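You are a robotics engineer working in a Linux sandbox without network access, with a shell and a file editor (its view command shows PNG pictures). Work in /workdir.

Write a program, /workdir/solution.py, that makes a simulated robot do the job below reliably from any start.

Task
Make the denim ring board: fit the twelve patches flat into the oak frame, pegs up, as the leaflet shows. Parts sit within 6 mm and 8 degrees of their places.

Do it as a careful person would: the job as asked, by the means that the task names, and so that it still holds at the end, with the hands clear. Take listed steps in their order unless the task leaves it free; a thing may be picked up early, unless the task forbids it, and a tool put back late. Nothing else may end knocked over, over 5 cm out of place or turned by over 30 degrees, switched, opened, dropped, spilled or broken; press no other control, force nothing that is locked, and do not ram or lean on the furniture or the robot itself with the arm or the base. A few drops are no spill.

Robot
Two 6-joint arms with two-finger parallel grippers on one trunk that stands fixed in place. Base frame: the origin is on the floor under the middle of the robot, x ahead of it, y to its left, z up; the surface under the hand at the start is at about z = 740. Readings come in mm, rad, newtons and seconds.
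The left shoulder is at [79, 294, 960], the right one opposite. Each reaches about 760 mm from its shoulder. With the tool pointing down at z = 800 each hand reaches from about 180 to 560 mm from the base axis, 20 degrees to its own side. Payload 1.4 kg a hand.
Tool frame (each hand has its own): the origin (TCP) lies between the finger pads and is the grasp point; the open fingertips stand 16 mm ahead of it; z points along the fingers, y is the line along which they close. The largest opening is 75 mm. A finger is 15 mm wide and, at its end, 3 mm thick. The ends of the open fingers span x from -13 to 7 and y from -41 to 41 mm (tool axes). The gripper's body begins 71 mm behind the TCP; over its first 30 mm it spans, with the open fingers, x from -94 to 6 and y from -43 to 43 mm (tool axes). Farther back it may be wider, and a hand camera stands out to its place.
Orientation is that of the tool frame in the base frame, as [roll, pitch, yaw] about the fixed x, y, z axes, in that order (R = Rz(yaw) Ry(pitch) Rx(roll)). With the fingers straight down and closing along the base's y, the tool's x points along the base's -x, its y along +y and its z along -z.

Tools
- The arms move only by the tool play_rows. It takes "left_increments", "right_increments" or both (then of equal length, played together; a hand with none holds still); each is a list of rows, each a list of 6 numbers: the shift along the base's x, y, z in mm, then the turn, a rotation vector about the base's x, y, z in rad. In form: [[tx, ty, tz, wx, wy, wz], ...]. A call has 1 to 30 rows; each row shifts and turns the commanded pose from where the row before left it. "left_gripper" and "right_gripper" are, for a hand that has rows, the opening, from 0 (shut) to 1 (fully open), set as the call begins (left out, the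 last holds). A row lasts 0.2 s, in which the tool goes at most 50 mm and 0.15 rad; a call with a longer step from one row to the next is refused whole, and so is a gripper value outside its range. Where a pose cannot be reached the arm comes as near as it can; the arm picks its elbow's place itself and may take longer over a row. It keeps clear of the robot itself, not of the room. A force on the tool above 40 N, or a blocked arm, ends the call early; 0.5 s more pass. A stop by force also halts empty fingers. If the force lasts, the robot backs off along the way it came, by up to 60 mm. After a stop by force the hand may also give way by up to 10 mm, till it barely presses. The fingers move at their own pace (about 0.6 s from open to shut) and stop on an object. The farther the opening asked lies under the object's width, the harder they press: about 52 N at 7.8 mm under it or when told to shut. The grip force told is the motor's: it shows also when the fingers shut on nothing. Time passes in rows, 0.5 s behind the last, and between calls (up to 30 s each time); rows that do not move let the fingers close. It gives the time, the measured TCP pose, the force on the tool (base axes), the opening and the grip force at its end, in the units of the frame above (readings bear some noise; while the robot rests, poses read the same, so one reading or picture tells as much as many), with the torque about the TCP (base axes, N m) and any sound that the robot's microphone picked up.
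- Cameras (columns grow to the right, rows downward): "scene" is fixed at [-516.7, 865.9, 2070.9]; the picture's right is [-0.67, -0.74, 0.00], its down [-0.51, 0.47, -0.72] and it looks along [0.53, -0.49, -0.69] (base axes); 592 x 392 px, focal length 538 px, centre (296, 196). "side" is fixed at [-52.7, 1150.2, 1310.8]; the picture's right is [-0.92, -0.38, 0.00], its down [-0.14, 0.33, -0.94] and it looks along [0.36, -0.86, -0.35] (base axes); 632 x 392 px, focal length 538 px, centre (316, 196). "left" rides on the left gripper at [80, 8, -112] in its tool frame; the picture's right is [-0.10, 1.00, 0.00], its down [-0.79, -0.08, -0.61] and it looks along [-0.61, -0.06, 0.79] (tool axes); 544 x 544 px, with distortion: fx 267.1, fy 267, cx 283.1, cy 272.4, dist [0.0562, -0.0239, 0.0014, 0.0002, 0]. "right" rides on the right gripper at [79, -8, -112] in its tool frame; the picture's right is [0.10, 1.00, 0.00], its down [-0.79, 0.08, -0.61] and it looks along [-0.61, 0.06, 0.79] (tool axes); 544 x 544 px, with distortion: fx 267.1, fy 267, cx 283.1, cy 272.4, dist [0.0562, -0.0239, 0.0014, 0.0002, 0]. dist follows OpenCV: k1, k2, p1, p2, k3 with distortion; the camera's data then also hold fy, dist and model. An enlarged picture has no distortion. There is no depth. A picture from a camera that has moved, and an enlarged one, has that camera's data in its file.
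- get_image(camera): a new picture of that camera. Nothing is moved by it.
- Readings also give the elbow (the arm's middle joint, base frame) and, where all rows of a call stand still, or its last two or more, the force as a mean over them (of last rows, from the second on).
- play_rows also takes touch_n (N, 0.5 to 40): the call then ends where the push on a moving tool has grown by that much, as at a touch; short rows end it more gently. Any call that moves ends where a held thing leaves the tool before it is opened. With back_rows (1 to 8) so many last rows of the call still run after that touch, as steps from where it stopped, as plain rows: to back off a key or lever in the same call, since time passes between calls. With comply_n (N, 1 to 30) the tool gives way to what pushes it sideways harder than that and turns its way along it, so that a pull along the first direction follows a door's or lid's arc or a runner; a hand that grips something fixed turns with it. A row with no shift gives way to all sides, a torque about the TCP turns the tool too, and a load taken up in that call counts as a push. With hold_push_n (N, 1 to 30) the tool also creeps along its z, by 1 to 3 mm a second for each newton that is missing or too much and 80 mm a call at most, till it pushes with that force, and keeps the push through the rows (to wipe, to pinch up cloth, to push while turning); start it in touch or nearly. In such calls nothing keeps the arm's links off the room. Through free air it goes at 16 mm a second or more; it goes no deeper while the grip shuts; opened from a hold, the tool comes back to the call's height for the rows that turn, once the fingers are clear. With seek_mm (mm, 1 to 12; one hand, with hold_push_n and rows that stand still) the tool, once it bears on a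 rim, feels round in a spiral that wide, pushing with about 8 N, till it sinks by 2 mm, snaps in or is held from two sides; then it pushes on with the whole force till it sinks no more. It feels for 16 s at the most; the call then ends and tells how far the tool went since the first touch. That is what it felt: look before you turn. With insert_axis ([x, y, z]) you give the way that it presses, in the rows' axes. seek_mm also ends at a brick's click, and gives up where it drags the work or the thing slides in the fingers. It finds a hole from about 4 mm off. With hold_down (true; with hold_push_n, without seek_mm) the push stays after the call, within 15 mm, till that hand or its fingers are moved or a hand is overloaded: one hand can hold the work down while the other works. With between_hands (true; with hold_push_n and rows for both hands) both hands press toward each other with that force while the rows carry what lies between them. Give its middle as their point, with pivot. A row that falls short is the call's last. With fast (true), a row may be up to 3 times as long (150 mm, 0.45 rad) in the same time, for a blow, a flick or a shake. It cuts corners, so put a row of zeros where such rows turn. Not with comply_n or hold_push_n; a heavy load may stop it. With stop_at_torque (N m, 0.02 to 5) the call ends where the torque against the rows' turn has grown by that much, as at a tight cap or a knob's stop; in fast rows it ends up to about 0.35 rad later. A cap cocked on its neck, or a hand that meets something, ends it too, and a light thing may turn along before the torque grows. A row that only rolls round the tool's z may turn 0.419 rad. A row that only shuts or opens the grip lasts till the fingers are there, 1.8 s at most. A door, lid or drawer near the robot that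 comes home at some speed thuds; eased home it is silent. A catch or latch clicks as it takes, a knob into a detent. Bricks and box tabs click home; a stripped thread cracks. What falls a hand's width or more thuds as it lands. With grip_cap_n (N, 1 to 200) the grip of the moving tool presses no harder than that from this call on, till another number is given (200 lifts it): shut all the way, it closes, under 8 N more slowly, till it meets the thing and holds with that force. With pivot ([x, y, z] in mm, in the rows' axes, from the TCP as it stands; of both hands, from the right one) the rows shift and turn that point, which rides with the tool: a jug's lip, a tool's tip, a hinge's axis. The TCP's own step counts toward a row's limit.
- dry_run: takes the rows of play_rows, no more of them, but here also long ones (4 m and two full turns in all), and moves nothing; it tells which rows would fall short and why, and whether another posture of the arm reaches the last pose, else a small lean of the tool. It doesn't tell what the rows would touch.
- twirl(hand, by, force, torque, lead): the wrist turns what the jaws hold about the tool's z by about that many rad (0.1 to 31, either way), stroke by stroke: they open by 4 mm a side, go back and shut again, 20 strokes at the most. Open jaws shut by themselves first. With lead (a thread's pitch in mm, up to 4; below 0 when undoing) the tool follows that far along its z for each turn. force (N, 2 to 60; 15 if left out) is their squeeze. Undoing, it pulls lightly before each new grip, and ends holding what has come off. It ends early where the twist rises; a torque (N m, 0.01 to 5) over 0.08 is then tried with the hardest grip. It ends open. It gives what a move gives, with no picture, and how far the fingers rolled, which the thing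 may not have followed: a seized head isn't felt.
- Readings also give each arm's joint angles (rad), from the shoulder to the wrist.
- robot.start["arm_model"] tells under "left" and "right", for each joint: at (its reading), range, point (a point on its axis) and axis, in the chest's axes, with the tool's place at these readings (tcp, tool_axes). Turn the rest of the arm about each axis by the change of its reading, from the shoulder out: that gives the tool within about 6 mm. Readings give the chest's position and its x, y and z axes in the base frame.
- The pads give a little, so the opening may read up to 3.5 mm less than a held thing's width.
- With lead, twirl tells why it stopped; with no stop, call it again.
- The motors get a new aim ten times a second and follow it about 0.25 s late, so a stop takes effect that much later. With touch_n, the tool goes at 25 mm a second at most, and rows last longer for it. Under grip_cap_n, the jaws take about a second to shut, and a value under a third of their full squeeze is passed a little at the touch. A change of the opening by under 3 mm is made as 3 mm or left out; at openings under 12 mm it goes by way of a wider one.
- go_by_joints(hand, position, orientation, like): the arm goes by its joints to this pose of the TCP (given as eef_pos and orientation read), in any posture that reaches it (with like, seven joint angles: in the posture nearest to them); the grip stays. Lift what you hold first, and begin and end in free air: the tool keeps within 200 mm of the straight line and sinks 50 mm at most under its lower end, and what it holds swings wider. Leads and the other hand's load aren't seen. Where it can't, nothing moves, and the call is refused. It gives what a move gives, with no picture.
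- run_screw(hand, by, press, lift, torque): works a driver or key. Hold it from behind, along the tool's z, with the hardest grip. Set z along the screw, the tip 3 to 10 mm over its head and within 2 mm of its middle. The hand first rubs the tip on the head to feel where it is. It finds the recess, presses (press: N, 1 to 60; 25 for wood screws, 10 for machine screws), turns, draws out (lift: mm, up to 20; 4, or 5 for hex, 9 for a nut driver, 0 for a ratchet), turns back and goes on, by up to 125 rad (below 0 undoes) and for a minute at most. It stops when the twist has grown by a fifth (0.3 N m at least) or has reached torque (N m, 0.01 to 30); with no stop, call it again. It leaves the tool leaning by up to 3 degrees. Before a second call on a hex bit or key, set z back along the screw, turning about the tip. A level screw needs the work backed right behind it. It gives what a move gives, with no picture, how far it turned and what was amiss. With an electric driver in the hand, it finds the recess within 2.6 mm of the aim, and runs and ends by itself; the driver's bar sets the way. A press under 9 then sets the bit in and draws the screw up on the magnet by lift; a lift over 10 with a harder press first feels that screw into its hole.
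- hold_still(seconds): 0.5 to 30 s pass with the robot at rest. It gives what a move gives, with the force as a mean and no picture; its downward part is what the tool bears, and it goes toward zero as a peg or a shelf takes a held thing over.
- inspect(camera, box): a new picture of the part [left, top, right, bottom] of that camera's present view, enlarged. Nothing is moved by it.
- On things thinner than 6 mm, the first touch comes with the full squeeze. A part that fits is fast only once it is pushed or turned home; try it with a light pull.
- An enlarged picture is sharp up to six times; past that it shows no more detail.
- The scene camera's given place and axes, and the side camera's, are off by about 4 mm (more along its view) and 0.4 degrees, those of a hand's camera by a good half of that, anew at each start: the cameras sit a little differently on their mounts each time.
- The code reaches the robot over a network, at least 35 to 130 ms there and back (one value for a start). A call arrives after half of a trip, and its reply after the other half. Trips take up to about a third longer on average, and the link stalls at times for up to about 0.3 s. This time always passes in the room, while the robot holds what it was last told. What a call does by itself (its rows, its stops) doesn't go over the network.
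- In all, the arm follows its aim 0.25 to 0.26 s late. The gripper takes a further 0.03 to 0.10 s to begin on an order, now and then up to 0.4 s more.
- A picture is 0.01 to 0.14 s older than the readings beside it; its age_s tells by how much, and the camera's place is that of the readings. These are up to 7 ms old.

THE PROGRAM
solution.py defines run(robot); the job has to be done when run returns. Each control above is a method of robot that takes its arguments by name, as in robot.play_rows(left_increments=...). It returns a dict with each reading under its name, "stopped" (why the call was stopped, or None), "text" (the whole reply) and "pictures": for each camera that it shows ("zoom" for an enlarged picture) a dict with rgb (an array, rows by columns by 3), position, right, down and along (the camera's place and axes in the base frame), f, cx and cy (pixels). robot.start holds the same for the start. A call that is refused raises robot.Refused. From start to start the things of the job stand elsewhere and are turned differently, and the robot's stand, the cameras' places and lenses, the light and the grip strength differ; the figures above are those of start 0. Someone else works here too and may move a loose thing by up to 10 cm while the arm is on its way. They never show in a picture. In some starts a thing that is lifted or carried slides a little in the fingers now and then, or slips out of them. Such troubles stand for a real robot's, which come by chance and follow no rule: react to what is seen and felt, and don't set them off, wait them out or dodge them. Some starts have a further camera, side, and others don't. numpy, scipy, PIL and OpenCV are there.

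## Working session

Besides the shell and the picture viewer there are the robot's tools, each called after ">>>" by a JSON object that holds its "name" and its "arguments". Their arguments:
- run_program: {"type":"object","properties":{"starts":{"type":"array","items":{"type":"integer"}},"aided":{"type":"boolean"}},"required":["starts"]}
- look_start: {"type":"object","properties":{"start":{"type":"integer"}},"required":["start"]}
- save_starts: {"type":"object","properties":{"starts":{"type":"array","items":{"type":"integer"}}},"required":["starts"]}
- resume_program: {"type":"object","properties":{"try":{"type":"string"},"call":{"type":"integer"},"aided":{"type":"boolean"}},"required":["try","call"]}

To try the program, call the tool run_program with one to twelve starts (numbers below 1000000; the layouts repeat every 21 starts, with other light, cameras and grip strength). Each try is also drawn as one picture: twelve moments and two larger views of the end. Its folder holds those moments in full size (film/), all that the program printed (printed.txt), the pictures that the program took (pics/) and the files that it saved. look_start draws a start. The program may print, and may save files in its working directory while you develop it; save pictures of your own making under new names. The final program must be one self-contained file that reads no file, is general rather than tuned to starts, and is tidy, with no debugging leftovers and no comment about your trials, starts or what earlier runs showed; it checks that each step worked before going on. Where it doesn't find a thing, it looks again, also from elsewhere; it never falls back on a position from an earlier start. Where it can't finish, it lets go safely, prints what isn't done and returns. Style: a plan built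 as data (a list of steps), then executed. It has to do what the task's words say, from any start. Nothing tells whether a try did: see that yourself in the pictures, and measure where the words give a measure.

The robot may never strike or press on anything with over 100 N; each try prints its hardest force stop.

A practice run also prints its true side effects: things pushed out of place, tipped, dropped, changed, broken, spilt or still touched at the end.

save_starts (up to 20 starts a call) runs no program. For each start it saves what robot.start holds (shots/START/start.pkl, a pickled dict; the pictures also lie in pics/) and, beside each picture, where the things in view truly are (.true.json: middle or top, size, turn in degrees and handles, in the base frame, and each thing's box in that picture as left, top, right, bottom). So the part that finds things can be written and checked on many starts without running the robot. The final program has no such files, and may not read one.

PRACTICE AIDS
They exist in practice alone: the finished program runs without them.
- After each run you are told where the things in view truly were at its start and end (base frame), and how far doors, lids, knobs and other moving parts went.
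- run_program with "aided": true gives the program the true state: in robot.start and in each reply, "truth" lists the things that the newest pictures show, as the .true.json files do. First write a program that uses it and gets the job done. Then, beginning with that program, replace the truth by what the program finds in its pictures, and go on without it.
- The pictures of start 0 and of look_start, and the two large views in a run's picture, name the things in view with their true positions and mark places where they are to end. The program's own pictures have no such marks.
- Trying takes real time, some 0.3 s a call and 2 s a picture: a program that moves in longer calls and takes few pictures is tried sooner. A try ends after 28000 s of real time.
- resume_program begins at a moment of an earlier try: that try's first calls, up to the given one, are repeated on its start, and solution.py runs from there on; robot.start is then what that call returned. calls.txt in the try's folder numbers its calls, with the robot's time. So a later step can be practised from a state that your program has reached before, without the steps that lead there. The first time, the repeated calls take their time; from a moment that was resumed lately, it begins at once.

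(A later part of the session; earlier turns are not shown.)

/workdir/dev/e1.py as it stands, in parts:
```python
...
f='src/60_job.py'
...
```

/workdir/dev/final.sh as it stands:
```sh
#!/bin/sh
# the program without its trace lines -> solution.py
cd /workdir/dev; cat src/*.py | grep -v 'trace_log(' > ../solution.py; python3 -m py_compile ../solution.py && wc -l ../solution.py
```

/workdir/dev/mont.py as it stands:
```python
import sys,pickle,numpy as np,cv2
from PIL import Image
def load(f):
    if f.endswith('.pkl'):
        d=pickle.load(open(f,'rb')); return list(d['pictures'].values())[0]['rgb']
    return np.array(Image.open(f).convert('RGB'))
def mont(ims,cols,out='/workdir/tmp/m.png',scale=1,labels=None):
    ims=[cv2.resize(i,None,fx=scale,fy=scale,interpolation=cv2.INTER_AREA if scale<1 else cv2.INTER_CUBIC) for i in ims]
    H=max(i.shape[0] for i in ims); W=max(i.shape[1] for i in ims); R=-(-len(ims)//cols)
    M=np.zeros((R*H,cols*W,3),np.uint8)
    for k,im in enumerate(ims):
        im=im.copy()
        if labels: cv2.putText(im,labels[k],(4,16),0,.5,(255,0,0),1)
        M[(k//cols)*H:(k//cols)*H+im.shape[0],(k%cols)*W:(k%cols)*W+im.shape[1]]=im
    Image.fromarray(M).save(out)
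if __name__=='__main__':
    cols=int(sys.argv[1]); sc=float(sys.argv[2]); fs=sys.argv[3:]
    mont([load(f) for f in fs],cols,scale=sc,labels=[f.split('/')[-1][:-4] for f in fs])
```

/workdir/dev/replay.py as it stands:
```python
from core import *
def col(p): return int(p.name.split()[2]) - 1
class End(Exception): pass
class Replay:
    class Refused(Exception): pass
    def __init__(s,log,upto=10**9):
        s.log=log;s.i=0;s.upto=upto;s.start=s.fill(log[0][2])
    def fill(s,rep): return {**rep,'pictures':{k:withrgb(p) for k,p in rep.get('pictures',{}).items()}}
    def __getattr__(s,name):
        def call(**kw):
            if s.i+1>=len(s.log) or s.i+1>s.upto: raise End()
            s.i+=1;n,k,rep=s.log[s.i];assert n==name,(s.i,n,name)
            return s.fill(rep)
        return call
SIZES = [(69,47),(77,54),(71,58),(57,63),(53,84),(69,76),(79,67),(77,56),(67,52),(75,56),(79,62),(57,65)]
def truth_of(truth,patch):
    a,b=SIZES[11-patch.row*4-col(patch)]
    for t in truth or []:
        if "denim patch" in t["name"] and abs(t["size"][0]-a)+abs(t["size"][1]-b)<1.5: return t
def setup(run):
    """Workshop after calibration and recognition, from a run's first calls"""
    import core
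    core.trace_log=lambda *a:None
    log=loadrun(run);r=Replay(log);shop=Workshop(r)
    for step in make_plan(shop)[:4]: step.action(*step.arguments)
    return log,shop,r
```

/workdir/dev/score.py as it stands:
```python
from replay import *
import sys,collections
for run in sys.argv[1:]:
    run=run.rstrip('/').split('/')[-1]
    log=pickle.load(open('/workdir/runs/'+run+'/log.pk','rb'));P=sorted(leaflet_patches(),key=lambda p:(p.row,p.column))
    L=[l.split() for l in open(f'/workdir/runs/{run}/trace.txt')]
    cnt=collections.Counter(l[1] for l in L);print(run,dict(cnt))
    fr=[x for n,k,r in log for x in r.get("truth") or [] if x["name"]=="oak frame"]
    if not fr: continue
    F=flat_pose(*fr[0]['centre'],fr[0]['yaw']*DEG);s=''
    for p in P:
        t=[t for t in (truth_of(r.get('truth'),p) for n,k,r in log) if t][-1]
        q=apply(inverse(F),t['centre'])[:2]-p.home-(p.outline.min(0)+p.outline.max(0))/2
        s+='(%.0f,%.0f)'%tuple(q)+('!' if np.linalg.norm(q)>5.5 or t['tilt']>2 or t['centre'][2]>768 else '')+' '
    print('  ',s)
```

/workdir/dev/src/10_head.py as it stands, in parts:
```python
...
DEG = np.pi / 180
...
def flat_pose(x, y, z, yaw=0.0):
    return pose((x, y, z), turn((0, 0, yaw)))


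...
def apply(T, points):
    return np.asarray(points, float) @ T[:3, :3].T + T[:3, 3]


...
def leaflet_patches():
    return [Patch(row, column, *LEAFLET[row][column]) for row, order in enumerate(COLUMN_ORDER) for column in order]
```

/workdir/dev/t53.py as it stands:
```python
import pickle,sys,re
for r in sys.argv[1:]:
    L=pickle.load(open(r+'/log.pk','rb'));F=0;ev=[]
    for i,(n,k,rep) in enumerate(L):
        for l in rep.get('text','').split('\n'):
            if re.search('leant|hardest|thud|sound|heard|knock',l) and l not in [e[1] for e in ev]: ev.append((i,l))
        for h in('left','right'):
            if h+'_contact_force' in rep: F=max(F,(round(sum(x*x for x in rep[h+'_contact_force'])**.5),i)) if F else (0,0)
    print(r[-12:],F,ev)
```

```bash
cd /workdir/dev; sed -i 's/p.column/col(p)/' score.py; python3 score.py ../runs/035_*; python3 t53.py ../runs/035_*; for r in ../runs/035_*; do echo $r; grep -E "SHORT|STOP|trouble|TAKEN|found|CHANGE" $r/trace.txt | cut -c1-170; grep -A2 -E "carry.*from \[(1|2[0-3])" $r/trace.txt | grep -E "carry|at peg|fit" | cut -c1-140; done
```

```text
035_start1008 {'frame': 12, 'carry': 22, 'LAY': 6, 'at': 22, 'way': 9, 'sight': 41, 'seat': 27, 'grip': 1, 'fit': 1}
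   (1,2) (3,1) (1,2) (1,1) (1,2) (3,3) (-1,4) (1,3) (-72,-140)! (347,26)! (-362,172)! (295,55)! 
035_start1013 {'frame': 8, 'carry': 23, 'LAY': 7, 'at': 22, 'way': 8, 'sight': 39, 'seat': 20, 'grip': 1, 'TAKEN': 1}
   (-0,2) (1,1) (0,2) (0,1) (1,2) (3,3) (1,3) (1,2) (-226,-194)! (173,83)! (-204,185)! (548,165)! 
035_start1016 {'frame': 3, 'carry': 24, 'LAY': 8, 'at': 24, 'way': 8, 'sight': 39, 'seat': 20}
   (-0,2) (2,1) (-2,2) (0,1) (-0,2) (2,3) (-1,3) (1,2) (-308,-51)! (216,197)! (-195,209)! (511,192)! 
035_start1018 {'frame': 5, 'carry': 24, 'at': 23, 'fit': 2, 'way': 8, 'sight': 37, 'seat': 20, 'LAY': 7, 'found': 1}
   (-0,2) (-1,1) (-1,2) (0,1) (-0,3) (2,3) (0,3) (1,3) (-435,-193)! (329,200)! (8,218)! (187,-138)! 
35_start1008 (16, 205) []
35_start1013 (14, 327) []
35_start1016 (13, 611) []
35_start1018 (15, 331) []
../runs/035_start1008
97 carry grey #0 cost 4.5 left hd 15 tilt 5 from [228.7 221.9 740.1 105.0 0.0] to [280.0 60.0]
102 at peg [-0.0 0.4 0.7] lag 2 F[-0.1 0.6 0.9]
112 carry grey #0 cost 0.9 right hd 100 tilt 25 from [279.7 60.4 740.1 5.2 0.0] to frame
277 carry dark #2 cost 5.0 left hd -15 tilt 5 from [231.5 316.5 740.1 -125.2 0.0] to [320.0 220.0]
282 at peg [0.0 0.1 -0.1] lag 2 F[-0.6 0.1 1.2]
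292 carry dark #2 cost 1.8 left hd -40 tilt 35 from [321.1 220.3 740.1 -105.5 0.0] to frame
377 carry pale #4 cost 2.9 right hd 30 tilt 5 from [231.7 -149.6 740.1 -100.1 0.0] to [320.0 -180.0]
383 at peg [-0.3 0.3 0.4] lag 3 F[0.3 -0.3 1.5]
393 carry pale #4 cost 0.1 right hd 25 tilt 15 from [320.0 -179.6 740.1 -94.9 0.0] to frame
444 carry grey #7 cost 3.6 right hd 160 tilt 35 from [218.2 149.0 740.1 49.8 0.0] to frame
450 at peg [0.4 -0.6 -0.0] lag 3 F[-4.4 -8.7 1.7]
492 carry dark #5 cost 4.3 left hd -30 tilt 5 from [214.6 305.5 740.1 -170.0 0.0] to [320.0 180.0]
497 at peg [-1.1 1.1 0.4] lag 3 F[1.3 0.4 0.4]
509 carry dark #5 cost 0.9 right hd 40 tilt 25 from [319.2 180.6 740.1 -120.0 0.0] to frame
560 carry cream #6 cost 4.9 right hd -5 tilt 15 from [200.6 -342.1 740.1 179.9 0.0] to [280.0 -180.0]
565 at peg [0.5 0.5 1.0] lag 4 F[-0.3 -0.2 0.3]
576 carry cream #6 cost 0.2 left hd -75 tilt 20 from [279.8 -179.5 740.1 -140.1 0.0] to frame
../runs/035_start1013
544 TAKEN [ 201.34 -392.44]
97 carry grey #0 cost 4.4 left hd 30 tilt 5 from [228.1 362.0 740.1 25.2 0.0] to [320.0 100.0]
103 at peg [-0.6 -0.5 -0.6] lag 2 F[1.5 -0.1 0.3]
113 carry grey #0 cost 1.1 right hd 65 tilt 30 from [320.1 99.5 740.1 -54.6 0.0] to frame
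161 carry pale #3 cost 5.3 right hd -20 tilt 5 from [211.6 -187.4 740.1 24.9 0.0] to [280.0 -60.0]
166 at peg [-0.9 0.5 0.8] lag 3 F[0.8 -0.6 2.2]
177 carry pale #3 cost 1.1 left hd -115 tilt 25 from [280.1 -59.1 740.1 150.1 0.0] to frame
226 carry dark #2 cost 4.4 right hd 15 tilt 5 from [203.8 46.1 740.1 -160.0 0.0] to [280.0 20.0]
233 at peg [-0.7 0.8 0.3] lag 6 F[0.8 0.3 1.2]
244 carry dark #2 cost 1.0 left hd -60 tilt 30 from [280.4 19.6 740.1 -125.2 0.0] to frame
294 carry cream #1 cost 5.1 right hd 150 tilt 40 from [220.2 -42.5 740.1 49.8 0.0] to frame
299 at peg [0.4 0.0 0.6] lag 4 F[1.1 2.6 -0.7]
349 carry pale #4 cost 3.7 right hd -45 tilt 5 from [219.1 -400.9 740.1 119.8 0.0] to [360.0 -220.0]
355 at peg [0.1 0.6 -0.5] lag 5 F[0.2 0.6 2.1]
365 carry pale #4 cost 0.5 right hd -15 tilt 20 from [360.0 -219.3 740.1 -150.3 0.0] to frame
480 carry dark #5 cost 3.2 left hd 20 tilt 5 from [214.1 370.8 740.1 -54.9 0.0] to [360.0 300.0]
488 at peg [0.2 0.6 -0.5] lag 4 F[-1.4 -0.3 0.0]
499 carry dark #5 cost 0.2 left hd -5 tilt 20 from [359.4 299.6 740.1 -69.8 0.0] to frame
../runs/035_start1016
98 carry grey #0 cost 3.5 left hd -50 tilt 5 from [227.0 137.2 740.1 -90.0 0.0] to [320.0 100.0]
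104 at peg [-0.5 0.2 -0.3] lag 3 F[-1.1 0.5 1.4]
114 carry grey #0 cost 0.5 right hd 50 tilt 25 from [320.4 99.7 740.1 -70.1 0.0] to frame
164 carry pale #3 cost 5.7 left hd -0 tilt 5 from [201.6 -128.7 740.1 25.1 0.0] to [320.0 60.0]
170 at peg [0.4 -0.2 0.5] lag 4 F[-1.8 3.4 1.8]
180 carry pale #3 cost 1.2 left hd -40 tilt 30 from [319.7 58.6 740.1 -80.0 0.0] to frame
230 carry dark #2 cost 5.0 left hd -15 tilt 5 from [212.0 331.5 740.1 -50.1 0.0] to [280.0 220.0]
235 at peg [-0.3 -0.8 1.2] lag 2 F[0.9 0.1 1.3]
245 carry dark #2 cost 1.8 right hd 65 tilt 35 from [280.7 219.6 740.1 -55.1 0.0] to frame
292 carry cream #1 cost 4.8 right hd 55 tilt 5 from [230.4 -265.9 740.1 45.4 0.0] to [320.0 -220.0]
298 at peg [-0.7 -0.6 -0.5] lag 6 F[-0.9 0.0 -0.3]
308 carry cream #1 cost 1.2 right hd 65 tilt 25 from [320.0 -220.5 740.1 -39.5 0.0] to frame
365 carry pale #4 cost 3.4 right hd 40 tilt 5 from [221.4 -274.3 740.1 15.1 0.0] to [320.0 -220.0]
369 at peg [0.5 -0.6 0.5] lag 4 F[0.4 -0.4 0.9]
379 carry pale #4 cost 0.3 right hd 45 tilt 15 from [319.7 -220.9 740.1 -39.7 0.0] to frame
429 carry grey #7 cost 3.1 left hd -45 tilt 5 from [224.3 96.3 740.1 -169.8 0.0] to [320.0 100.0]
435 at peg [-0.0 0.0 0.1] lag 3 F[-0.5 0.7 1.0]
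446 carry grey #7 cost 0.2 left hd -60 tilt 20 from [320.0 99.8 740.1 -139.6 0.0] to frame
494 carry dark #5 cost 3.6 left hd -10 tilt 5 from [226.0 336.8 740.1 -109.9 0.0] to [320.0 140.0]
499 at peg [-0.3 -0.9 0.7] lag 3 F[-0.7 -1.2 1.7]
511 carry dark #5 cost 0.3 right hd 35 tilt 20 from [319.7 139.5 740.1 -104.7 0.0] to frame
559 carry cream #6 cost 3.6 right hd 30 tilt 5 from [212.2 -200.5 740.1 -29.7 0.0] to [320.0 -140.0]
565 at peg [-0.3 1.1 -1.1] lag 6 F[-1.0 -1.7 -0.7]
576 carry cream #6 cost 0.4 left hd -35 tilt 20 from [320.3 -140.4 740.1 -69.8 0.0] to frame
../runs/035_start1018
167 found #3 [226.9 -149.0 739.9 -120.3 0.0] TRUE[235.0 -152.0 740.0 -120.0 0.0]
142 carry pale #3 cost 3.8 right hd -15 tilt 5 from [214.5 -249.9 740.1 -150.1 0.0] to [320.0 -180.0]
148 at peg [-0.6 -0.0 -0.3] lag 2 F[-1.0 -0.3 1.4]
158 carry pale #3 cost 0.5 left hd -55 tilt 25 from [320.7 -180.0 740.1 -120.1 0.0] to frame
167 carry pale #3 cost 3.5 right hd 45 tilt 5 from [226.9 -149.0 740.1 -120.3 0.0] to [280.0 -180.0]
172 at peg [0.4 -0.8 0.6] lag 3 F[0.9 1.1 1.5]
182 carry pale #3 cost 0.5 left hd -65 tilt 25 from [280.6 -180.4 740.1 -135.2 0.0] to frame
230 carry dark #2 cost 4.1 left hd 5 tilt 5 from [201.4 228.1 740.1 -74.9 0.0] to [320.0 140.0]
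235 at peg [-0.1 -0.1 0.8] lag 2 F[1.1 0.1 1.9]
245 carry dark #2 cost 1.0 left hd -40 tilt 30 from [318.8 140.8 740.1 -104.8 0.0] to frame
296 carry cream #1 cost 4.0 left hd -140 tilt 40 from [225.7 -220.5 740.1 -160.1 0.0] to frame
303 at peg [0.4 -0.4 -0.4] lag 2 F[-2.2 5.3 0.3]
354 carry pale #4 cost 3.0 right hd 35 tilt 5 from [215.4 -193.8 740.1 -55.1 0.0] to [320.0 -180.0]
360 at peg [0.1 -0.4 -0.2] lag 4 F[1.1 -1.7 1.8]
370 carry pale #4 cost 0.1 right hd 35 tilt 20 from [320.1 -181.2 740.1 -75.1 0.0] to frame
418 carry grey #7 cost 4.1 left hd 15 tilt 5 from [221.4 203.7 740.1 84.6 0.0] to [320.0 220.0]
423 at peg [-0.5 0.6 0.5] lag 1 F[0.2 0.5 1.8]
434 carry grey #7 cost 0.7 left hd 35 tilt 15 from [319.3 220.1 740.1 9.5 0.0] to frame
477 carry dark #5 cost 4.5 right hd 15 tilt 5 from [210.7 107.0 740.1 100.0 0.0] to [280.0 60.0]
483 at peg [1.1 0.0 1.0] lag 5 F[0.0 -1.1 0.7]
494 carry dark #5 cost 0.8 left hd -85 tilt 25 from [280.5 59.4 740.1 -170.0 0.0] to frame
545 carry cream #6 cost 3.3 right hd -20 tilt 5 from [210.7 -261.7 740.1 159.8 0.0] to [280.0 -180.0]
550 at peg [0.2 -0.4 1.1] lag 3 F[0.3 -1.2 0.5]
560 carry cream #6 cost 0.2 left hd -75 tilt 20 from [281.0 -179.9 740.1 -145.1 0.0] to frame
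```

```bash
cd /workdir/dev; rm -rf src_035; cp -r src src_035; ./final.sh; md5sum ../solution.py
```

```text
1813 ../solution.py
c7f01c4240856f2985571261dc1ab130  ../solution.py
```

>>> {"name": "run_program", "arguments": {"starts": [1019,1020,1021,1022,1023,1024,1025,1026,1027,1028,1037,1034]}}

```text
start 1019: the program ran to its end; ended at 856 s after 657 calls; force stops 0; side effects: none; picture: runs/036_start1019/film.png
truly, at the start (base frame, mm): dark denim patch middle [557.0, -221.0, 758.0], turned -38.0 degrees; pale denim patch middle [729.0, 326.0, 758.0], turned -25.0 degrees; grey denim patch middle [645.0, -326.0, 758.0], turned 173.0 degrees; cream denim patch middle [292.0, 87.0, 758.0], turned -169.0 degrees; grey denim patch middle [473.0, 360.0, 758.0], turned -178.0 degrees; cream denim patch middle [346.0, -348.0, 758.0], turned -11.0 degrees; dark denim patch middle [496.0, 226.0, 758.0], turned -180.0 degrees; pale denim patch middle [274.0, -161.0, 758.0], turned 90.0 degrees; pale denim patch middle [656.0, -167.0, 758.0], turned 70.0 degrees; dark denim patch middle [417.0, 490.0, 758.0], turned 88.0 degrees; cream denim patch middle [447.0, -222.0, 758.0], turned 70.0 degrees; grey denim patch middle [605.0, 443.0, 758.0], turned 86.0 degrees; oak frame middle [510.0, 30.0, 749.0], turned -90.0 degrees
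truly, at the end (base frame, mm): dark denim patch middle [449.0, 111.0, 767.0], turned -90.0 degrees; pale denim patch middle [450.0, 54.0, 767.0], turned -90.0 degrees; grey denim patch middle [452.0, -8.0, 767.0], turned -89.0 degrees; cream denim patch middle [457.0, -59.0, 767.0], turned -90.0 degrees; grey denim patch middle [511.0, 119.0, 767.0], turned -90.0 degrees; cream denim patch middle [510.0, 74.0, 767.0], turned -90.0 degrees; dark denim patch middle [512.0, 13.0, 767.0], turned -90.0 degrees; pale denim patch middle [511.0, -49.0, 767.0], turned -90.0 degrees; pale denim patch middle [573.0, 112.0, 767.0], turned -90.0 degrees; dark denim patch middle [572.0, 57.0, 767.0], turned -90.0 degrees; cream denim patch middle [568.0, -7.0, 767.0], turned -90.0 degrees; grey denim patch middle [567.0, -59.0, 767.0], turned -90.0 degrees; red square mop pad middle [480.0, 645.0, 753.0], turned -100.0 degrees; red square mop pad middle [555.0, 642.0, 753.0], turned -76.0 degrees
All twelve patches lie flat at their places.

start 1020: the program ran to its end; ended at 827 s after 688 calls; force stops 0; side effects: none; picture: runs/036_start1020/film.png
truly, at the start (base frame, mm): dark denim patch middle [409.0, -170.0, 758.0], turned 93.0 degrees; pale denim patch middle [359.0, -29.0, 758.0], turned -44.0 degrees; grey denim patch middle [564.0, -347.0, 758.0], turned -77.0 degrees; cream denim patch middle [304.0, 95.0, 758.0], turned 20.0 degrees; grey denim patch middle [432.0, 348.0, 758.0], turned -177.0 degrees; cream denim patch middle [313.0, -236.0, 758.0], turned 150.0 degrees; dark denim patch middle [527.0, 190.0, 758.0], turned 139.0 degrees; pale denim patch middle [457.0, -307.0, 758.0], turned -72.0 degrees; pale denim patch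 middle [474.0, -448.0, 758.0], turned 128.0 degrees; dark denim patch middle [740.0, 292.0, 758.0], turned 91.0 degrees; cream denim patch middle [667.0, -301.0, 758.0], turned -51.0 degrees; grey denim patch middle [642.0, 201.0, 758.0], turned 22.0 degrees; oak frame middle [560.0, -70.0, 749.0], turned -90.0 degrees
truly, at the end (base frame, mm): dark denim patch middle [496.0, 12.0, 767.0], turned -90.0 degrees; pale denim patch middle [501.0, -46.0, 767.0], turned -91.0 degrees; grey denim patch middle [502.0, -107.0, 767.0], turned -90.0 degrees; cream denim patch middle [507.0, -159.0, 767.0], turned -90.0 degrees; grey denim patch middle [561.0, 19.0, 767.0], turned -90.0 degrees; cream denim patch middle [560.0, -28.0, 767.0], turned -90.0 degrees; dark denim patch middle [562.0, -88.0, 767.0], turned -90.0 degrees; pale denim patch middle [561.0, -149.0, 767.0], turned -90.0 degrees; pale denim patch middle [623.0, 13.0, 767.0], turned -90.0 degrees; dark denim patch middle [622.0, -43.0, 767.0], turned -90.0 degrees; cream denim patch middle [618.0, -108.0, 767.0], turned -90.0 degrees; grey denim patch middle [617.0, -159.0, 767.0], turned -90.0 degrees; red square mop pad middle [530.0, 545.0, 753.0], turned -100.0 degrees; teal square mop pad middle [527.0, 620.0, 753.0], turned -82.0 degrees; red square mop pad middle [605.0, 542.0, 753.0], turned -76.0 degrees
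All twelve patches lie flat at their places.

start 1021: the program ran to its end; ended at 832 s after 674 calls; force stops 0; side effects: none; picture: runs/036_start1021/film.png
truly, at the start (base frame, mm): dark denim patch middle [549.0, -295.0, 758.0], turned 53.0 degrees; pale denim patch middle [344.0, 105.0, 758.0], turned -94.0 degrees; grey denim patch middle [594.0, -456.0, 758.0], turned 161.0 degrees; cream denim patch middle [357.0, -56.0, 758.0], turned -56.0 degrees; grey denim patch middle [569.0, 212.0, 758.0], turned -22.0 degrees; cream denim patch middle [451.0, -411.0, 758.0], turned 167.0 degrees; dark denim patch middle [432.0, 269.0, 758.0], turned -139.0 degrees; pale denim patch middle [318.0, -232.0, 758.0], turned 68.0 degrees; pale denim patch middle [762.0, -496.0, 758.0], turned 162.0 degrees; dark denim patch middle [620.0, 330.0, 758.0], turned 26.0 degrees; cream denim patch middle [760.0, -338.0, 758.0], turned -165.0 degrees; grey denim patch middle [456.0, 403.0, 758.0], turned -61.0 degrees; oak frame middle [560.0, -70.0, 749.0], turned -90.0 degrees
truly, at the end (base frame, mm): dark denim patch middle [496.0, 13.0, 767.0], turned -90.0 degrees; pale denim patch middle [500.0, -48.0, 767.0], turned -90.0 degrees; grey denim patch middle [502.0, -109.0, 767.0], turned -90.0 degrees; cream denim patch middle [508.0, -157.0, 767.0], turned -90.0 degrees; grey denim patch middle [561.0, 21.0, 767.0], turned -90.0 degrees; cream denim patch middle [560.0, -25.0, 767.0], turned -90.0 degrees; dark denim patch middle [562.0, -87.0, 767.0], turned -90.0 degrees; pale denim patch middle [561.0, -147.0, 767.0], turned -90.0 degrees; pale denim patch middle [623.0, 14.0, 767.0], turned -90.0 degrees; dark denim patch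 middle [621.0, -42.0, 767.0], turned -90.0 degrees; cream denim patch middle [618.0, -107.0, 767.0], turned -90.0 degrees; grey denim patch middle [617.0, -157.0, 767.0], turned -90.0 degrees; red square mop pad middle [530.0, 545.0, 753.0], turned -100.0 degrees; teal square mop pad middle [527.0, 620.0, 753.0], turned -82.0 degrees; red square mop pad middle [605.0, 542.0, 753.0], turned -76.0 degrees
All twelve patches lie flat at their places.

start 1022: the program ran to its end; ended at 817 s after 646 calls; force stops 0; side effects: none; picture: runs/036_start1022/film.png
truly, at the start (base frame, mm): dark denim patch middle [310.0, -392.0, 758.0], turned 74.0 degrees; pale denim patch middle [587.0, 265.0, 758.0], turned -164.0 degrees; grey denim patch middle [435.0, -368.0, 758.0], turned 54.0 degrees; cream denim patch middle [669.0, 6.0, 758.0], turned 30.0 degrees; grey denim patch middle [650.0, 383.0, 758.0], turned 121.0 degrees; cream denim patch middle [547.0, -402.0, 758.0], turned -105.0 degrees; dark denim patch middle [484.0, 143.0, 758.0], turned 118.0 degrees; pale denim patch middle [315.0, -241.0, 758.0], turned 38.0 degrees; pale denim patch middle [692.0, -376.0, 758.0], turned 65.0 degrees; dark denim patch middle [467.0, 259.0, 758.0], turned -100.0 degrees; cream denim patch middle [552.0, -294.0, 758.0], turned 162.0 degrees; grey denim patch middle [409.0, 363.0, 758.0], turned -149.0 degrees; oak frame middle [510.0, -70.0, 749.0], turned -90.0 degrees; red square mop pad middle [480.0, 545.0, 753.0], turned -100.0 degrees; teal square mop pad middle [477.0, 620.0, 753.0], turned -82.0 degrees; red square mop pad middle [555.0, 542.0, 753.0], turned -76.0 degrees
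truly, at the end (base frame, mm): dark denim patch middle [446.0, 12.0, 767.0], turned -90.0 degrees; pale denim patch middle [450.0, -45.0, 767.0], turned -89.0 degrees; grey denim patch middle [452.0, -108.0, 767.0], turned -90.0 degrees; cream denim patch middle [455.0, -158.0, 767.0], turned -90.0 degrees; grey denim patch middle [511.0, 20.0, 767.0], turned -90.0 degrees; cream denim patch middle [511.0, -25.0, 767.0], turned -90.0 degrees; dark denim patch middle [512.0, -86.0, 767.0], turned -90.0 degrees; pale denim patch middle [511.0, -148.0, 767.0], turned -90.0 degrees; pale denim patch middle [573.0, 13.0, 767.0], turned -90.0 degrees; dark denim patch middle [572.0, -44.0, 767.0], turned -90.0 degrees; cream denim patch middle [569.0, -108.0, 767.0], turned -90.0 degrees; grey denim patch middle [567.0, -158.0, 767.0], turned -90.0 degrees; red square mop pad middle [480.0, 545.0, 753.0], turned -100.0 degrees; teal square mop pad middle [477.0, 620.0, 753.0], turned -82.0 degrees; red square mop pad middle [555.0, 542.0, 753.0], turned -76.0 degrees; teal square mop pad middle [553.0, 618.0, 753.0], turned -85.0 degrees
All twelve patches lie flat at their places.

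start 1023: the program ran to its end; ended at 769 s after 626 calls; force stops 0; side effects: none; picture: runs/036_start1023/film.png
truly, at the start (base frame, mm): dark denim patch middle [510.0, -214.0, 758.0], turned -53.0 degrees; pale denim patch middle [609.0, 265.0, 758.0], turned -85.0 degrees; grey denim patch middle [442.0, -448.0, 758.0], turned -123.0 degrees; cream denim patch middle [341.0, 183.0, 758.0], turned -104.0 degrees; grey denim patch middle [794.0, 289.0, 758.0], turned 34.0 degrees; cream denim patch middle [543.0, -325.0, 758.0], turned -116.0 degrees; dark denim patch middle [490.0, 197.0, 758.0], turned 4.0 degrees; pale denim patch middle [416.0, -327.0, 758.0], turned -40.0 degrees; pale denim patch middle [670.0, -521.0, 758.0], turned -172.0 degrees; dark denim patch middle [502.0, 281.0, 758.0], turned 9.0 degrees; cream denim patch middle [642.0, -254.0, 758.0], turned -90.0 degrees; grey denim patch middle [627.0, 425.0, 758.0], turned 22.0 degrees; oak frame middle [510.0, -20.0, 749.0], turned -90.0 degrees; red square mop pad middle [480.0, 595.0, 753.0], turned -100.0 degrees; red square mop pad middle [555.0, 592.0, 753.0], turned -76.0 degrees
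truly, at the end (base frame, mm): dark denim patch middle [446.0, 62.0, 767.0], turned -90.0 degrees; pale denim patch middle [449.0, 5.0, 767.0], turned -90.0 degrees; grey denim patch middle [451.0, -57.0, 767.0], turned -90.0 degrees; cream denim patch middle [456.0, -108.0, 767.0], turned -90.0 degrees; grey denim patch middle [510.0, 70.0, 767.0], turned -90.0 degrees; cream denim patch middle [510.0, 23.0, 767.0], turned -90.0 degrees; dark denim patch middle [512.0, -37.0, 767.0], turned -90.0 degrees; pale denim patch middle [511.0, -98.0, 767.0], turned -90.0 degrees; pale denim patch middle [573.0, 63.0, 767.0], turned -90.0 degrees; dark denim patch middle [571.0, 7.0, 767.0], turned -90.0 degrees; cream denim patch middle [568.0, -58.0, 767.0], turned -90.0 degrees; grey denim patch middle [567.0, -108.0, 767.0], turned -90.0 degrees; red square mop pad middle [480.0, 595.0, 753.0], turned -100.0 degrees; teal square mop pad middle [477.0, 670.0, 753.0], turned -82.0 degrees; red square mop pad middle [555.0, 592.0, 753.0], turned -76.0 degrees
All twelve patches lie flat at their places.

start 1024: the program ran to its end; ended at 778 s after 630 calls; force stops 0; side effects: none; picture: runs/036_start1024/film.png
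truly, at the start (base frame, mm): dark denim patch middle [330.0, -29.0, 758.0], turned -148.0 degrees; pale denim patch middle [521.0, 248.0, 758.0], turned -39.0 degrees; grey denim patch middle [479.0, -522.0, 758.0], turned 174.0 degrees; cream denim patch middle [374.0, 173.0, 758.0], turned -36.0 degrees; grey denim patch middle [642.0, 233.0, 758.0], turned 128.0 degrees; cream denim patch middle [483.0, -383.0, 758.0], turned -129.0 degrees; dark denim patch middle [677.0, 411.0, 758.0], turned -57.0 degrees; pale denim patch middle [593.0, -414.0, 758.0], turned -104.0 degrees; pale denim patch middle [689.0, -486.0, 758.0], turned -44.0 degrees; dark denim patch middle [510.0, 361.0, 758.0], turned -119.0 degrees; cream denim patch middle [606.0, -304.0, 758.0], turned -166.0 degrees; grey denim patch middle [401.0, 360.0, 758.0], turned -101.0 degrees; oak frame middle [510.0, -70.0, 749.0], turned -90.0 degrees; red square mop pad middle [480.0, 545.0, 753.0], turned -100.0 degrees; red square mop pad middle [555.0, 542.0, 753.0], turned -76.0 degrees; teal square mop pad middle [477.0, 620.0, 753.0], turned -82.0 degrees
truly, at the end (base frame, mm): dark denim patch middle [447.0, 13.0, 767.0], turned -90.0 degrees; pale denim patch middle [450.0, -44.0, 767.0], turned -90.0 degrees; grey denim patch middle [452.0, -107.0, 767.0], turned -90.0 degrees; cream denim patch middle [458.0, -157.0, 767.0], turned -90.0 degrees; grey denim patch middle [511.0, 21.0, 767.0], turned -90.0 degrees; cream denim patch middle [511.0, -24.0, 767.0], turned -90.0 degrees; dark denim patch middle [512.0, -85.0, 767.0], turned -90.0 degrees; pale denim patch middle [511.0, -147.0, 767.0], turned -90.0 degrees; pale denim patch middle [573.0, 14.0, 767.0], turned -90.0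 degrees; dark denim patch middle [572.0, -43.0, 767.0], turned -90.0 degrees; cream denim patch middle [568.0, -107.0, 767.0], turned -90.0 degrees; grey denim patch middle [567.0, -157.0, 767.0], turned -90.0 degrees; red square mop pad middle [480.0, 545.0, 753.0], turned -100.0 degrees; teal square mop pad middle [477.0, 620.0, 753.0], turned -82.0 degrees; red square mop pad middle [555.0, 542.0, 753.0], turned -76.0 degrees; teal square mop pad middle [553.0, 618.0, 753.0], turned -85.0 degrees
All twelve patches lie flat at their places.

start 1025: the program ran to its end; ended at 758 s after 623 calls; force stops 0; side effects: none; picture: runs/036_start1025/film.png
truly, at the start (base frame, mm): dark denim patch middle [534.0, -212.0, 758.0], turned -137.0 degrees; pale denim patch middle [675.0, 245.0, 758.0], turned -88.0 degrees; grey denim patch middle [402.0, -302.0, 758.0], turned 120.0 degrees; cream denim patch middle [524.0, 265.0, 758.0], turned 11.0 degrees; grey denim patch middle [730.0, 411.0, 758.0], turned -46.0 degrees; cream denim patch middle [466.0, -426.0, 758.0], turned -167.0 degrees; dark denim patch middle [556.0, 401.0, 758.0], turned -21.0 degrees; pale denim patch middle [350.0, -124.0, 758.0], turned -71.0 degrees; pale denim patch middle [784.0, -340.0, 758.0], turned -116.0 degrees; dark denim patch middle [369.0, 375.0, 758.0], turned -119.0 degrees; cream denim patch middle [664.0, -216.0, 758.0], turned 132.0 degrees; grey denim patch middle [288.0, 127.0, 758.0], turned 173.0 degrees; oak frame middle [560.0, 30.0, 749.0], turned -90.0 degrees
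truly, at the end (base frame, mm): dark denim patch middle [496.0, 113.0, 767.0], turned -90.0 degrees; pale denim patch middle [499.0, 56.0, 767.0], turned -90.0 degrees; grey denim patch middle [501.0, -6.0, 767.0], turned -90.0 degrees; cream denim patch middle [506.0, -57.0, 767.0], turned -90.0 degrees; grey denim patch middle [560.0, 121.0, 767.0], turned -90.0 degrees; cream denim patch middle [560.0, 74.0, 767.0], turned -90.0 degrees; dark denim patch middle [562.0, 13.0, 767.0], turned -90.0 degrees; pale denim patch middle [561.0, -47.0, 767.0], turned -90.0 degrees; pale denim patch middle [623.0, 114.0, 767.0], turned -90.0 degrees; dark denim patch middle [621.0, 57.0, 767.0], turned -90.0 degrees; cream denim patch middle [618.0, -6.0, 767.0], turned -90.0 degrees; grey denim patch middle [616.0, -57.0, 767.0], turned -90.0 degrees; red square mop pad middle [530.0, 645.0, 753.0], turned -100.0 degrees
All twelve patches lie flat at their places.

start 1026: the program ran to its end; ended at 837 s after 663 calls; force stops 0; side effects: none; picture: runs/036_start1026/film.png
truly, at the start (base frame, mm): dark denim patch middle [490.0, -281.0, 758.0], turned -49.0 degrees; pale denim patch middle [690.0, 266.0, 758.0], turned -26.0 degrees; grey denim patch middle [306.0, -189.0, 758.0], turned 110.0 degrees; cream denim patch middle [301.0, 101.0, 758.0], turned 41.0 degrees; grey denim patch middle [719.0, 399.0, 758.0], turned 106.0 degrees; cream denim patch middle [288.0, -377.0, 758.0], turned -168.0 degrees; dark denim patch middle [521.0, 217.0, 758.0], turned 165.0 degrees; pale denim patch middle [627.0, -388.0, 758.0], turned 136.0 degrees; pale denim patch middle [336.0, -474.0, 758.0], turned -18.0 degrees; dark denim patch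 middle [550.0, 331.0, 758.0], turned 122.0 degrees; cream denim patch middle [594.0, -245.0, 758.0], turned 59.0 degrees; grey denim patch middle [420.0, 399.0, 758.0], turned -86.0 degrees; oak frame middle [510.0, -20.0, 749.0], turned -90.0 degrees
truly, at the end (base frame, mm): dark denim patch middle [447.0, 62.0, 767.0], turned -90.0 degrees; pale denim patch middle [450.0, 4.0, 767.0], turned -89.0 degrees; grey denim patch middle [454.0, -57.0, 767.0], turned -90.0 degrees; cream denim patch middle [458.0, -108.0, 767.0], turned -90.0 degrees; grey denim patch middle [511.0, 70.0, 767.0], turned -90.0 degrees; cream denim patch middle [510.0, 25.0, 767.0], turned -91.0 degrees; dark denim patch middle [512.0, -37.0, 767.0], turned -90.0 degrees; pale denim patch middle [511.0, -98.0, 767.0], turned -90.0 degrees; pale denim patch middle [573.0, 63.0, 767.0], turned -90.0 degrees; dark denim patch middle [572.0, 8.0, 767.0], turned -90.0 degrees; cream denim patch middle [568.0, -54.0, 767.0], turned -90.0 degrees; grey denim patch middle [567.0, -108.0, 767.0], turned -90.0 degrees; red square mop pad middle [480.0, 595.0, 753.0], turned -100.0 degrees; teal square mop pad middle [477.0, 670.0, 753.0], turned -82.0 degrees; red square mop pad middle [555.0, 592.0, 753.0], turned -76.0 degrees
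All twelve patches lie flat at their places.

start 1027: the program ran to its end; ended at 889 s after 699 calls; force stops 0; side effects: none; picture: runs/036_start1027/film.png
truly, at the start (base frame, mm): dark denim patch middle [503.0, -444.0, 758.0], turned 49.0 degrees; pale denim patch middle [561.0, 202.0, 758.0], turned 147.0 degrees; grey denim patch middle [440.0, -273.0, 758.0], turned 3.0 degrees; cream denim patch middle [336.0, -16.0, 758.0], turned -95.0 degrees; grey denim patch middle [783.0, 315.0, 758.0], turned -4.0 degrees; cream denim patch middle [314.0, -351.0, 758.0], turned 70.0 degrees; dark denim patch middle [330.0, 245.0, 758.0], turned -84.0 degrees; pale denim patch middle [296.0, -208.0, 758.0], turned 176.0 degrees; pale denim patch middle [759.0, -299.0, 758.0], turned 40.0 degrees; dark denim patch middle [681.0, 297.0, 758.0], turned 91.0 degrees; cream denim patch middle [588.0, -240.0, 758.0], turned 17.0 degrees; grey denim patch middle [516.0, 417.0, 758.0], turned 56.0 degrees; oak frame middle [510.0, -20.0, 749.0], turned -90.0 degrees
truly, at the end (base frame, mm): dark denim patch middle [446.0, 63.0, 767.0], turned -90.0 degrees; pale denim patch middle [450.0, 6.0, 767.0], turned -90.0 degrees; grey denim patch middle [452.0, -55.0, 767.0], turned -90.0 degrees; cream denim patch middle [457.0, -107.0, 767.0], turned -90.0 degrees; grey denim patch middle [511.0, 71.0, 767.0], turned -90.0 degrees; cream denim patch middle [510.0, 26.0, 767.0], turned -90.0 degrees; dark denim patch middle [512.0, -35.0, 767.0], turned -90.0 degrees; pale denim patch middle [511.0, -97.0, 767.0], turned -90.0 degrees; pale denim patch middle [573.0, 64.0, 767.0], turned -90.0 degrees; dark denim patch middle [572.0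, 8.0, 767.0], turned -90.0 degrees; cream denim patch middle [568.0, -57.0, 767.0], turned -90.0 degrees; grey denim patch middle [567.0, -108.0, 767.0], turned -90.0 degrees; red square mop pad middle [480.0, 595.0, 753.0], turned -100.0 degrees; red square mop pad middle [555.0, 592.0, 753.0], turned -76.0 degrees
All twelve patches lie flat at their places.

start 1028: the program ran to its end; ended at 771 s after 635 calls; force stops 0; side effects: none; picture: runs/036_start1028/film.png
truly, at the start (base frame, mm): dark denim patch middle [460.0, -304.0, 758.0], turned -107.0 degrees; pale denim patch middle [600.0, 232.0, 758.0], turned -160.0 degrees; grey denim patch middle [265.0, -209.0, 758.0], turned 37.0 degrees; cream denim patch middle [347.0, 221.0, 758.0], turned 171.0 degrees; grey denim patch middle [261.0, 246.0, 758.0], turned 16.0 degrees; cream denim patch middle [544.0, -435.0, 758.0], turned -164.0 degrees; dark denim patch middle [486.0, 212.0, 758.0], turned -5.0 degrees; pale denim patch middle [304.0, 12.0, 758.0], turned 6.0 degrees; pale denim patch middle [759.0, -328.0, 758.0], turned 93.0 degrees; dark denim patch middle [713.0, 302.0, 758.0], turned -172.0 degrees; cream denim patch middle [642.0, -302.0, 758.0], turned -104.0 degrees; grey denim patch middle [467.0, 308.0, 758.0], turned 84.0 degrees; oak frame middle [510.0, -20.0, 749.0], turned -90.0 degrees
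truly, at the end (base frame, mm): dark denim patch middle [446.0, 62.0, 767.0], turned -90.0 degrees; pale denim patch middle [450.0, 5.0, 767.0], turned -90.0 degrees; grey denim patch middle [452.0, -56.0, 767.0], turned -90.0 degrees; cream denim patch middle [457.0, -109.0, 767.0], turned -90.0 degrees; grey denim patch middle [511.0, 69.0, 767.0], turned -90.0 degrees; cream denim patch middle [510.0, 24.0, 767.0], turned -90.0 degrees; dark denim patch middle [512.0, -35.0, 767.0], turned -90.0 degrees; pale denim patch middle [511.0, -99.0, 767.0], turned -90.0 degrees; pale denim patch middle [573.0, 62.0, 767.0], turned -90.0 degrees; dark denim patch middle [572.0, 7.0, 767.0], turned -90.0 degrees; cream denim patch middle [568.0, -58.0, 767.0], turned -90.0 degrees; grey denim patch middle [567.0, -109.0, 767.0], turned -90.0 degrees; red square mop pad middle [480.0, 595.0, 753.0], turned -100.0 degrees; teal square mop pad middle [477.0, 670.0, 753.0], turned -82.0 degrees; red square mop pad middle [555.0, 592.0, 753.0], turned -76.0 degrees
All twelve patches lie flat at their places.

start 1037: the program ran to its end; ended at 774 s after 626 calls; force stops 0; side effects: none; picture: runs/036_start1037/film.png
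truly, at the start (base frame, mm): dark denim patch middle [638.0, -449.0, 758.0], turned -93.0 degrees; pale denim patch middle [658.0, 198.0, 758.0], turned -90.0 degrees; grey denim patch middle [648.0, -274.0, 758.0], turned 133.0 degrees; cream denim patch middle [403.0, 200.0, 758.0], turned -126.0 degrees; grey denim patch middle [689.0, 359.0, 758.0], turned -28.0 degrees; cream denim patch middle [512.0, -246.0, 758.0], turned -95.0 degrees; dark denim patch middle [525.0, 306.0, 758.0], turned -60.0 degrees; pale denim patch middle [313.0, -48.0, 758.0], turned 30.0 degrees; pale denim patch middle [435.0, -376.0, 758.0], turned 0.0 degrees; dark denim patch middle [494.0, 474.0, 758.0], turned -81.0 degrees; cream denim patch middle [363.0, -271.0, 758.0], turned 38.0 degrees; grey denim patch middle [296.0, 357.0, 758.0], turned -32.0 degrees; oak frame middle [510.0, -20.0, 749.0], turned -90.0 degrees; red square mop pad middle [480.0, 595.0, 753.0], turned -100.0 degrees
truly, at the end (base frame, mm): dark denim patch middle [445.0, 62.0, 767.0], turned -90.0 degrees; pale denim patch middle [449.0, 3.0, 767.0], turned -89.0 degrees; grey denim patch middle [453.0, -58.0, 767.0], turned -89.0 degrees; cream denim patch middle [458.0, -108.0, 767.0], turned -90.0 degrees; grey denim patch middle [509.0, 70.0, 767.0], turned -90.0 degrees; cream denim patch middle [509.0, 25.0, 767.0], turned -90.0 degrees; dark denim patch middle [511.0, -37.0, 767.0], turned -89.0 degrees; pale denim patch middle [510.0, -98.0, 767.0], turned -90.0 degrees; pale denim patch middle [572.0, 63.0, 767.0], turned -90.0 degrees; dark denim patch middle [570.0, 6.0, 767.0], turned -90.0 degrees; cream denim patch middle [568.0, -58.0, 767.0], turned -90.0 degrees; grey denim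 patch middle [566.0, -108.0, 767.0], turned -90.0 degrees; red square mop pad middle [480.0, 595.0, 753.0], turned -100.0 degrees; teal square mop pad middle [477.0, 670.0, 753.0], turned -82.0 degrees; red square mop pad middle [555.0, 592.0, 753.0], turned -76.0 degrees
All twelve patches lie flat at their places.

start 1034: the program ran to its end; ended at 962 s after 716 calls; force stops 0; side effects: none; picture: runs/036_start1034/film.png
truly, at the start (base frame, mm): dark denim patch middle [611.0, -386.0, 758.0], turned -168.0 degrees; pale denim patch middle [633.0, 308.0, 758.0], turned -88.0 degrees; grey denim patch middle [534.0, -131.0, 758.0], turned -136.0 degrees; cream denim patch middle [260.0, 218.0, 758.0], turned -98.0 degrees; grey denim patch middle [757.0, 387.0, 758.0], turned 95.0 degrees; cream denim patch middle [333.0, -316.0, 758.0], turned 24.0 degrees; dark denim patch middle [501.0, 320.0, 758.0], turned -11.0 degrees; pale denim patch middle [373.0, -176.0, 758.0], turned 174.0 degrees; pale denim patch middle [443.0, -317.0, 758.0], turned -7.0 degrees; dark denim patch middle [477.0, 457.0, 758.0], turned -50.0 degrees; cream denim patch middle [641.0, -167.0, 758.0], turned -87.0 degrees; grey denim patch middle [241.0, 318.0, 758.0], turned 16.0 degrees; oak frame middle [510.0, 80.0, 749.0], turned -90.0 degrees
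truly, at the end (base frame, mm): dark denim patch middle [446.0, 162.0, 767.0], turned -90.0 degrees; pale denim patch middle [450.0, 105.0, 767.0], turned -90.0 degrees; grey denim patch middle [451.0, 42.0, 767.0], turned -90.0 degrees; cream denim patch middle [456.0, -8.0, 767.0], turned -90.0 degrees; grey denim patch middle [511.0, 170.0, 767.0], turned -90.0 degrees; cream denim patch middle [510.0, 124.0, 767.0], turned -90.0 degrees; dark denim patch middle [512.0, 64.0, 767.0], turned -90.0 degrees; pale denim patch middle [511.0, 2.0, 767.0], turned -90.0 degrees; pale denim patch middle [573.0, 163.0, 767.0], turned -90.0 degrees; dark denim patch middle [572.0, 107.0, 767.0], turned -90.0 degrees; cream denim patch middle [568.0, 42.0, 767.0], turned -90.0 degrees; grey denim patch middle [567.0, -8.0, 767.0], turned -90.0 degrees
All twelve patches lie flat at their places.
```

```bash
cd /workdir/dev; cat > measure.py <<'E'
from replay import *
import sys
P=sorted(leaflet_patches(),key=lambda p:(p.row,col(p)))[::-1]
N=np.array([apply(flat_pose(0,0,0,-90*DEG),[*(p.home+(p.outline.min(0)+p.outline.max(0))/2),0])[:2] for p in P])
for line in sys.stdin:
    v=list(map(float,line.split()));d=np.linalg.norm(np.reshape(v[3:],(12,2))-v[1:3]-N,axis=1);print(int(v[0]),'worst %.1f mm'%d.max())
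print(N.round(1).tolist())
E
python3 measure.py <<'E'
1019 510 30 449 111 450 54 452 -8 457 -59 511 119 510 74 512 13 511 -49 573 112 572 57 568 -7 567 -59
1020 560 -70 496 12 501 -46 502 -107 507 -159 561 19 560 -28 562 -88 561 -149 623 13 622 -43 618 -108 617 -159
1021 560 -70 496 13 500 -48 502 -109 508 -157 561 21 560 -25 562 -87 561 -147 623 14 621 -42 618 -107 617 -157
1022 510 -70 446 12 450 -45 452 -108 455 -158 511 20 511 -25 512 -86 511 -148 573 13 572 -44 569 -108 567 -158
1023 510 -20 446 62 449 5 451 -57 456 -108 510 70 510 23 512 -37 511 -98 573 63 571 7 568 -58 567 -108
1024 510 -70 447 13 450 -44 452 -107 458 -157 511 21 511 -24 512 -85 511 -147 573 14 572 -43 568 -107 567 -157
1025 560 30 496 113 499 56 501 -6 506 -57 560 121 560 74 562 13 561 -47 623 114 621 57 618 -6 616 -57
1026 510 -20 447 62 450 4 454 -57 458 -108 511 70 510 25 512 -37 511 -98 573 63 572 8 568 -54 567 -108
1027 510 -20 446 63 450 6 452 -55 457 -107 511 71 510 26 512 -35 511 -97 573 64 572 8 568 -57 567 -108
1028 510 -20 446 62 450 5 452 -56 457 -109 511 69 510 24 512 -35 511 -99 573 62 572 7 568 -58 567 -109
1037 510 -20 445 62 449 3 453 -58 458 -108 509 70 509 25 511 -37 510 -98 572 63 570 6 568 -58 566 -108
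1034 510 80 446 162 450 105 451 42 456 -8 511 170 510 124 512 64 511 2 573 163 572 107 568 42 567 -8
E
grep -l . ../runs/036_*/printed.txt | xargs cat | sort | uniq -c; grep -hv -E "play_rows$|get_image$|inspect$" ../runs/036_*/calls.txt | head
```

```text
1019 worst 3.5 mm
1020 worst 3.5 mm
1021 worst 4.3 mm
1022 worst 4.0 mm
1023 worst 3.1 mm
1024 worst 4.5 mm
1025 worst 3.2 mm
1026 worst 4.1 mm
1027 worst 3.8 mm
1028 worst 3.3 mm
1037 worst 4.1 mm
1034 worst 3.2 mm
[[-64.3, 82.1], [-60.7, 23.3], [-58.8, -38.3], [-56.1, -88.0], [-2.2, 90.0], [-2.6, 43.3], [-1.0, -16.3], [-2.1, -78.0], [61.8, 83.0], [60.0, 26.3], [56.8, -36.3], [55.2, -88.0]]
     12 All twelve patches lie flat at their places.
```

View /workdir/runs/036_start1034/film.png

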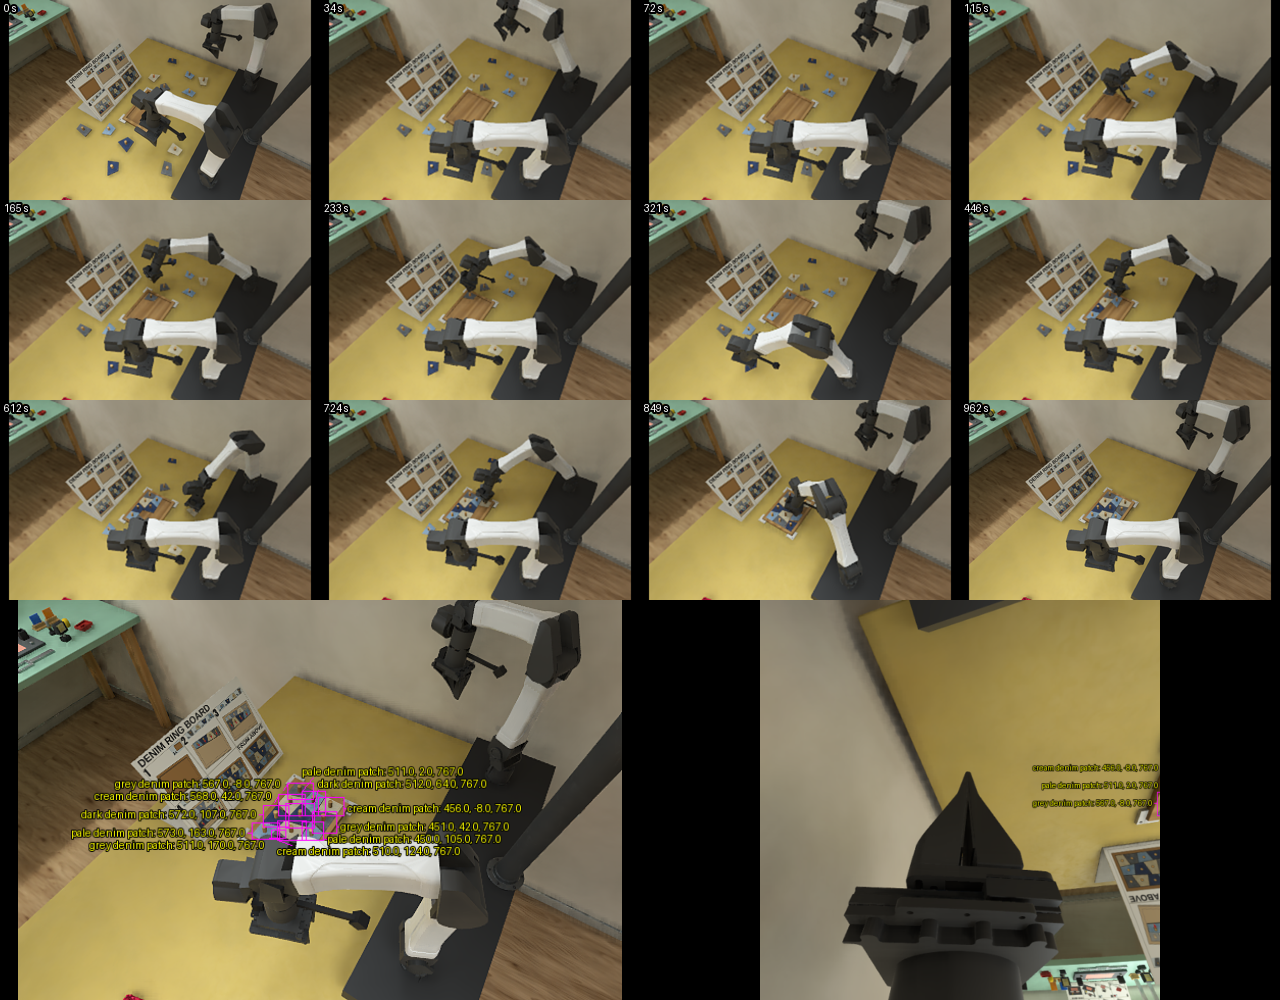

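```bash
cd /workdir/dev; cat > pics.py <<'E'
from core import *
import sys,glob
d='/workdir/runs/'+sys.argv[1];a,b=map(float,sys.argv[2:4]);sc=float(sys.argv[4]);cols=int(sys.argv[5])
files=[f for f in sorted(glob.glob(d+'/pics/*.png'),key=lambda f:int(f.split('/')[-1].split('_')[0])) if not f.split('/')[-1].startswith('000')]
calls=[l.split() for l in open(d+'/calls.txt') if l.split()[-1] in('get_image','inspect')]
sel=[(c,f) for c,f in zip(calls,files) if a<=float(c[1])<=b]
mont([cv2.resize(np.array(Image.open(f).convert('RGB')),(544,544)) for c,f in sel],cols,scale=sc,labels=[c[0]+' '+c[1] for c,f in sel]);print(len(sel))
E
python3 pics.py 036_start1034 85 325 0.34 9
```

```text
63
```

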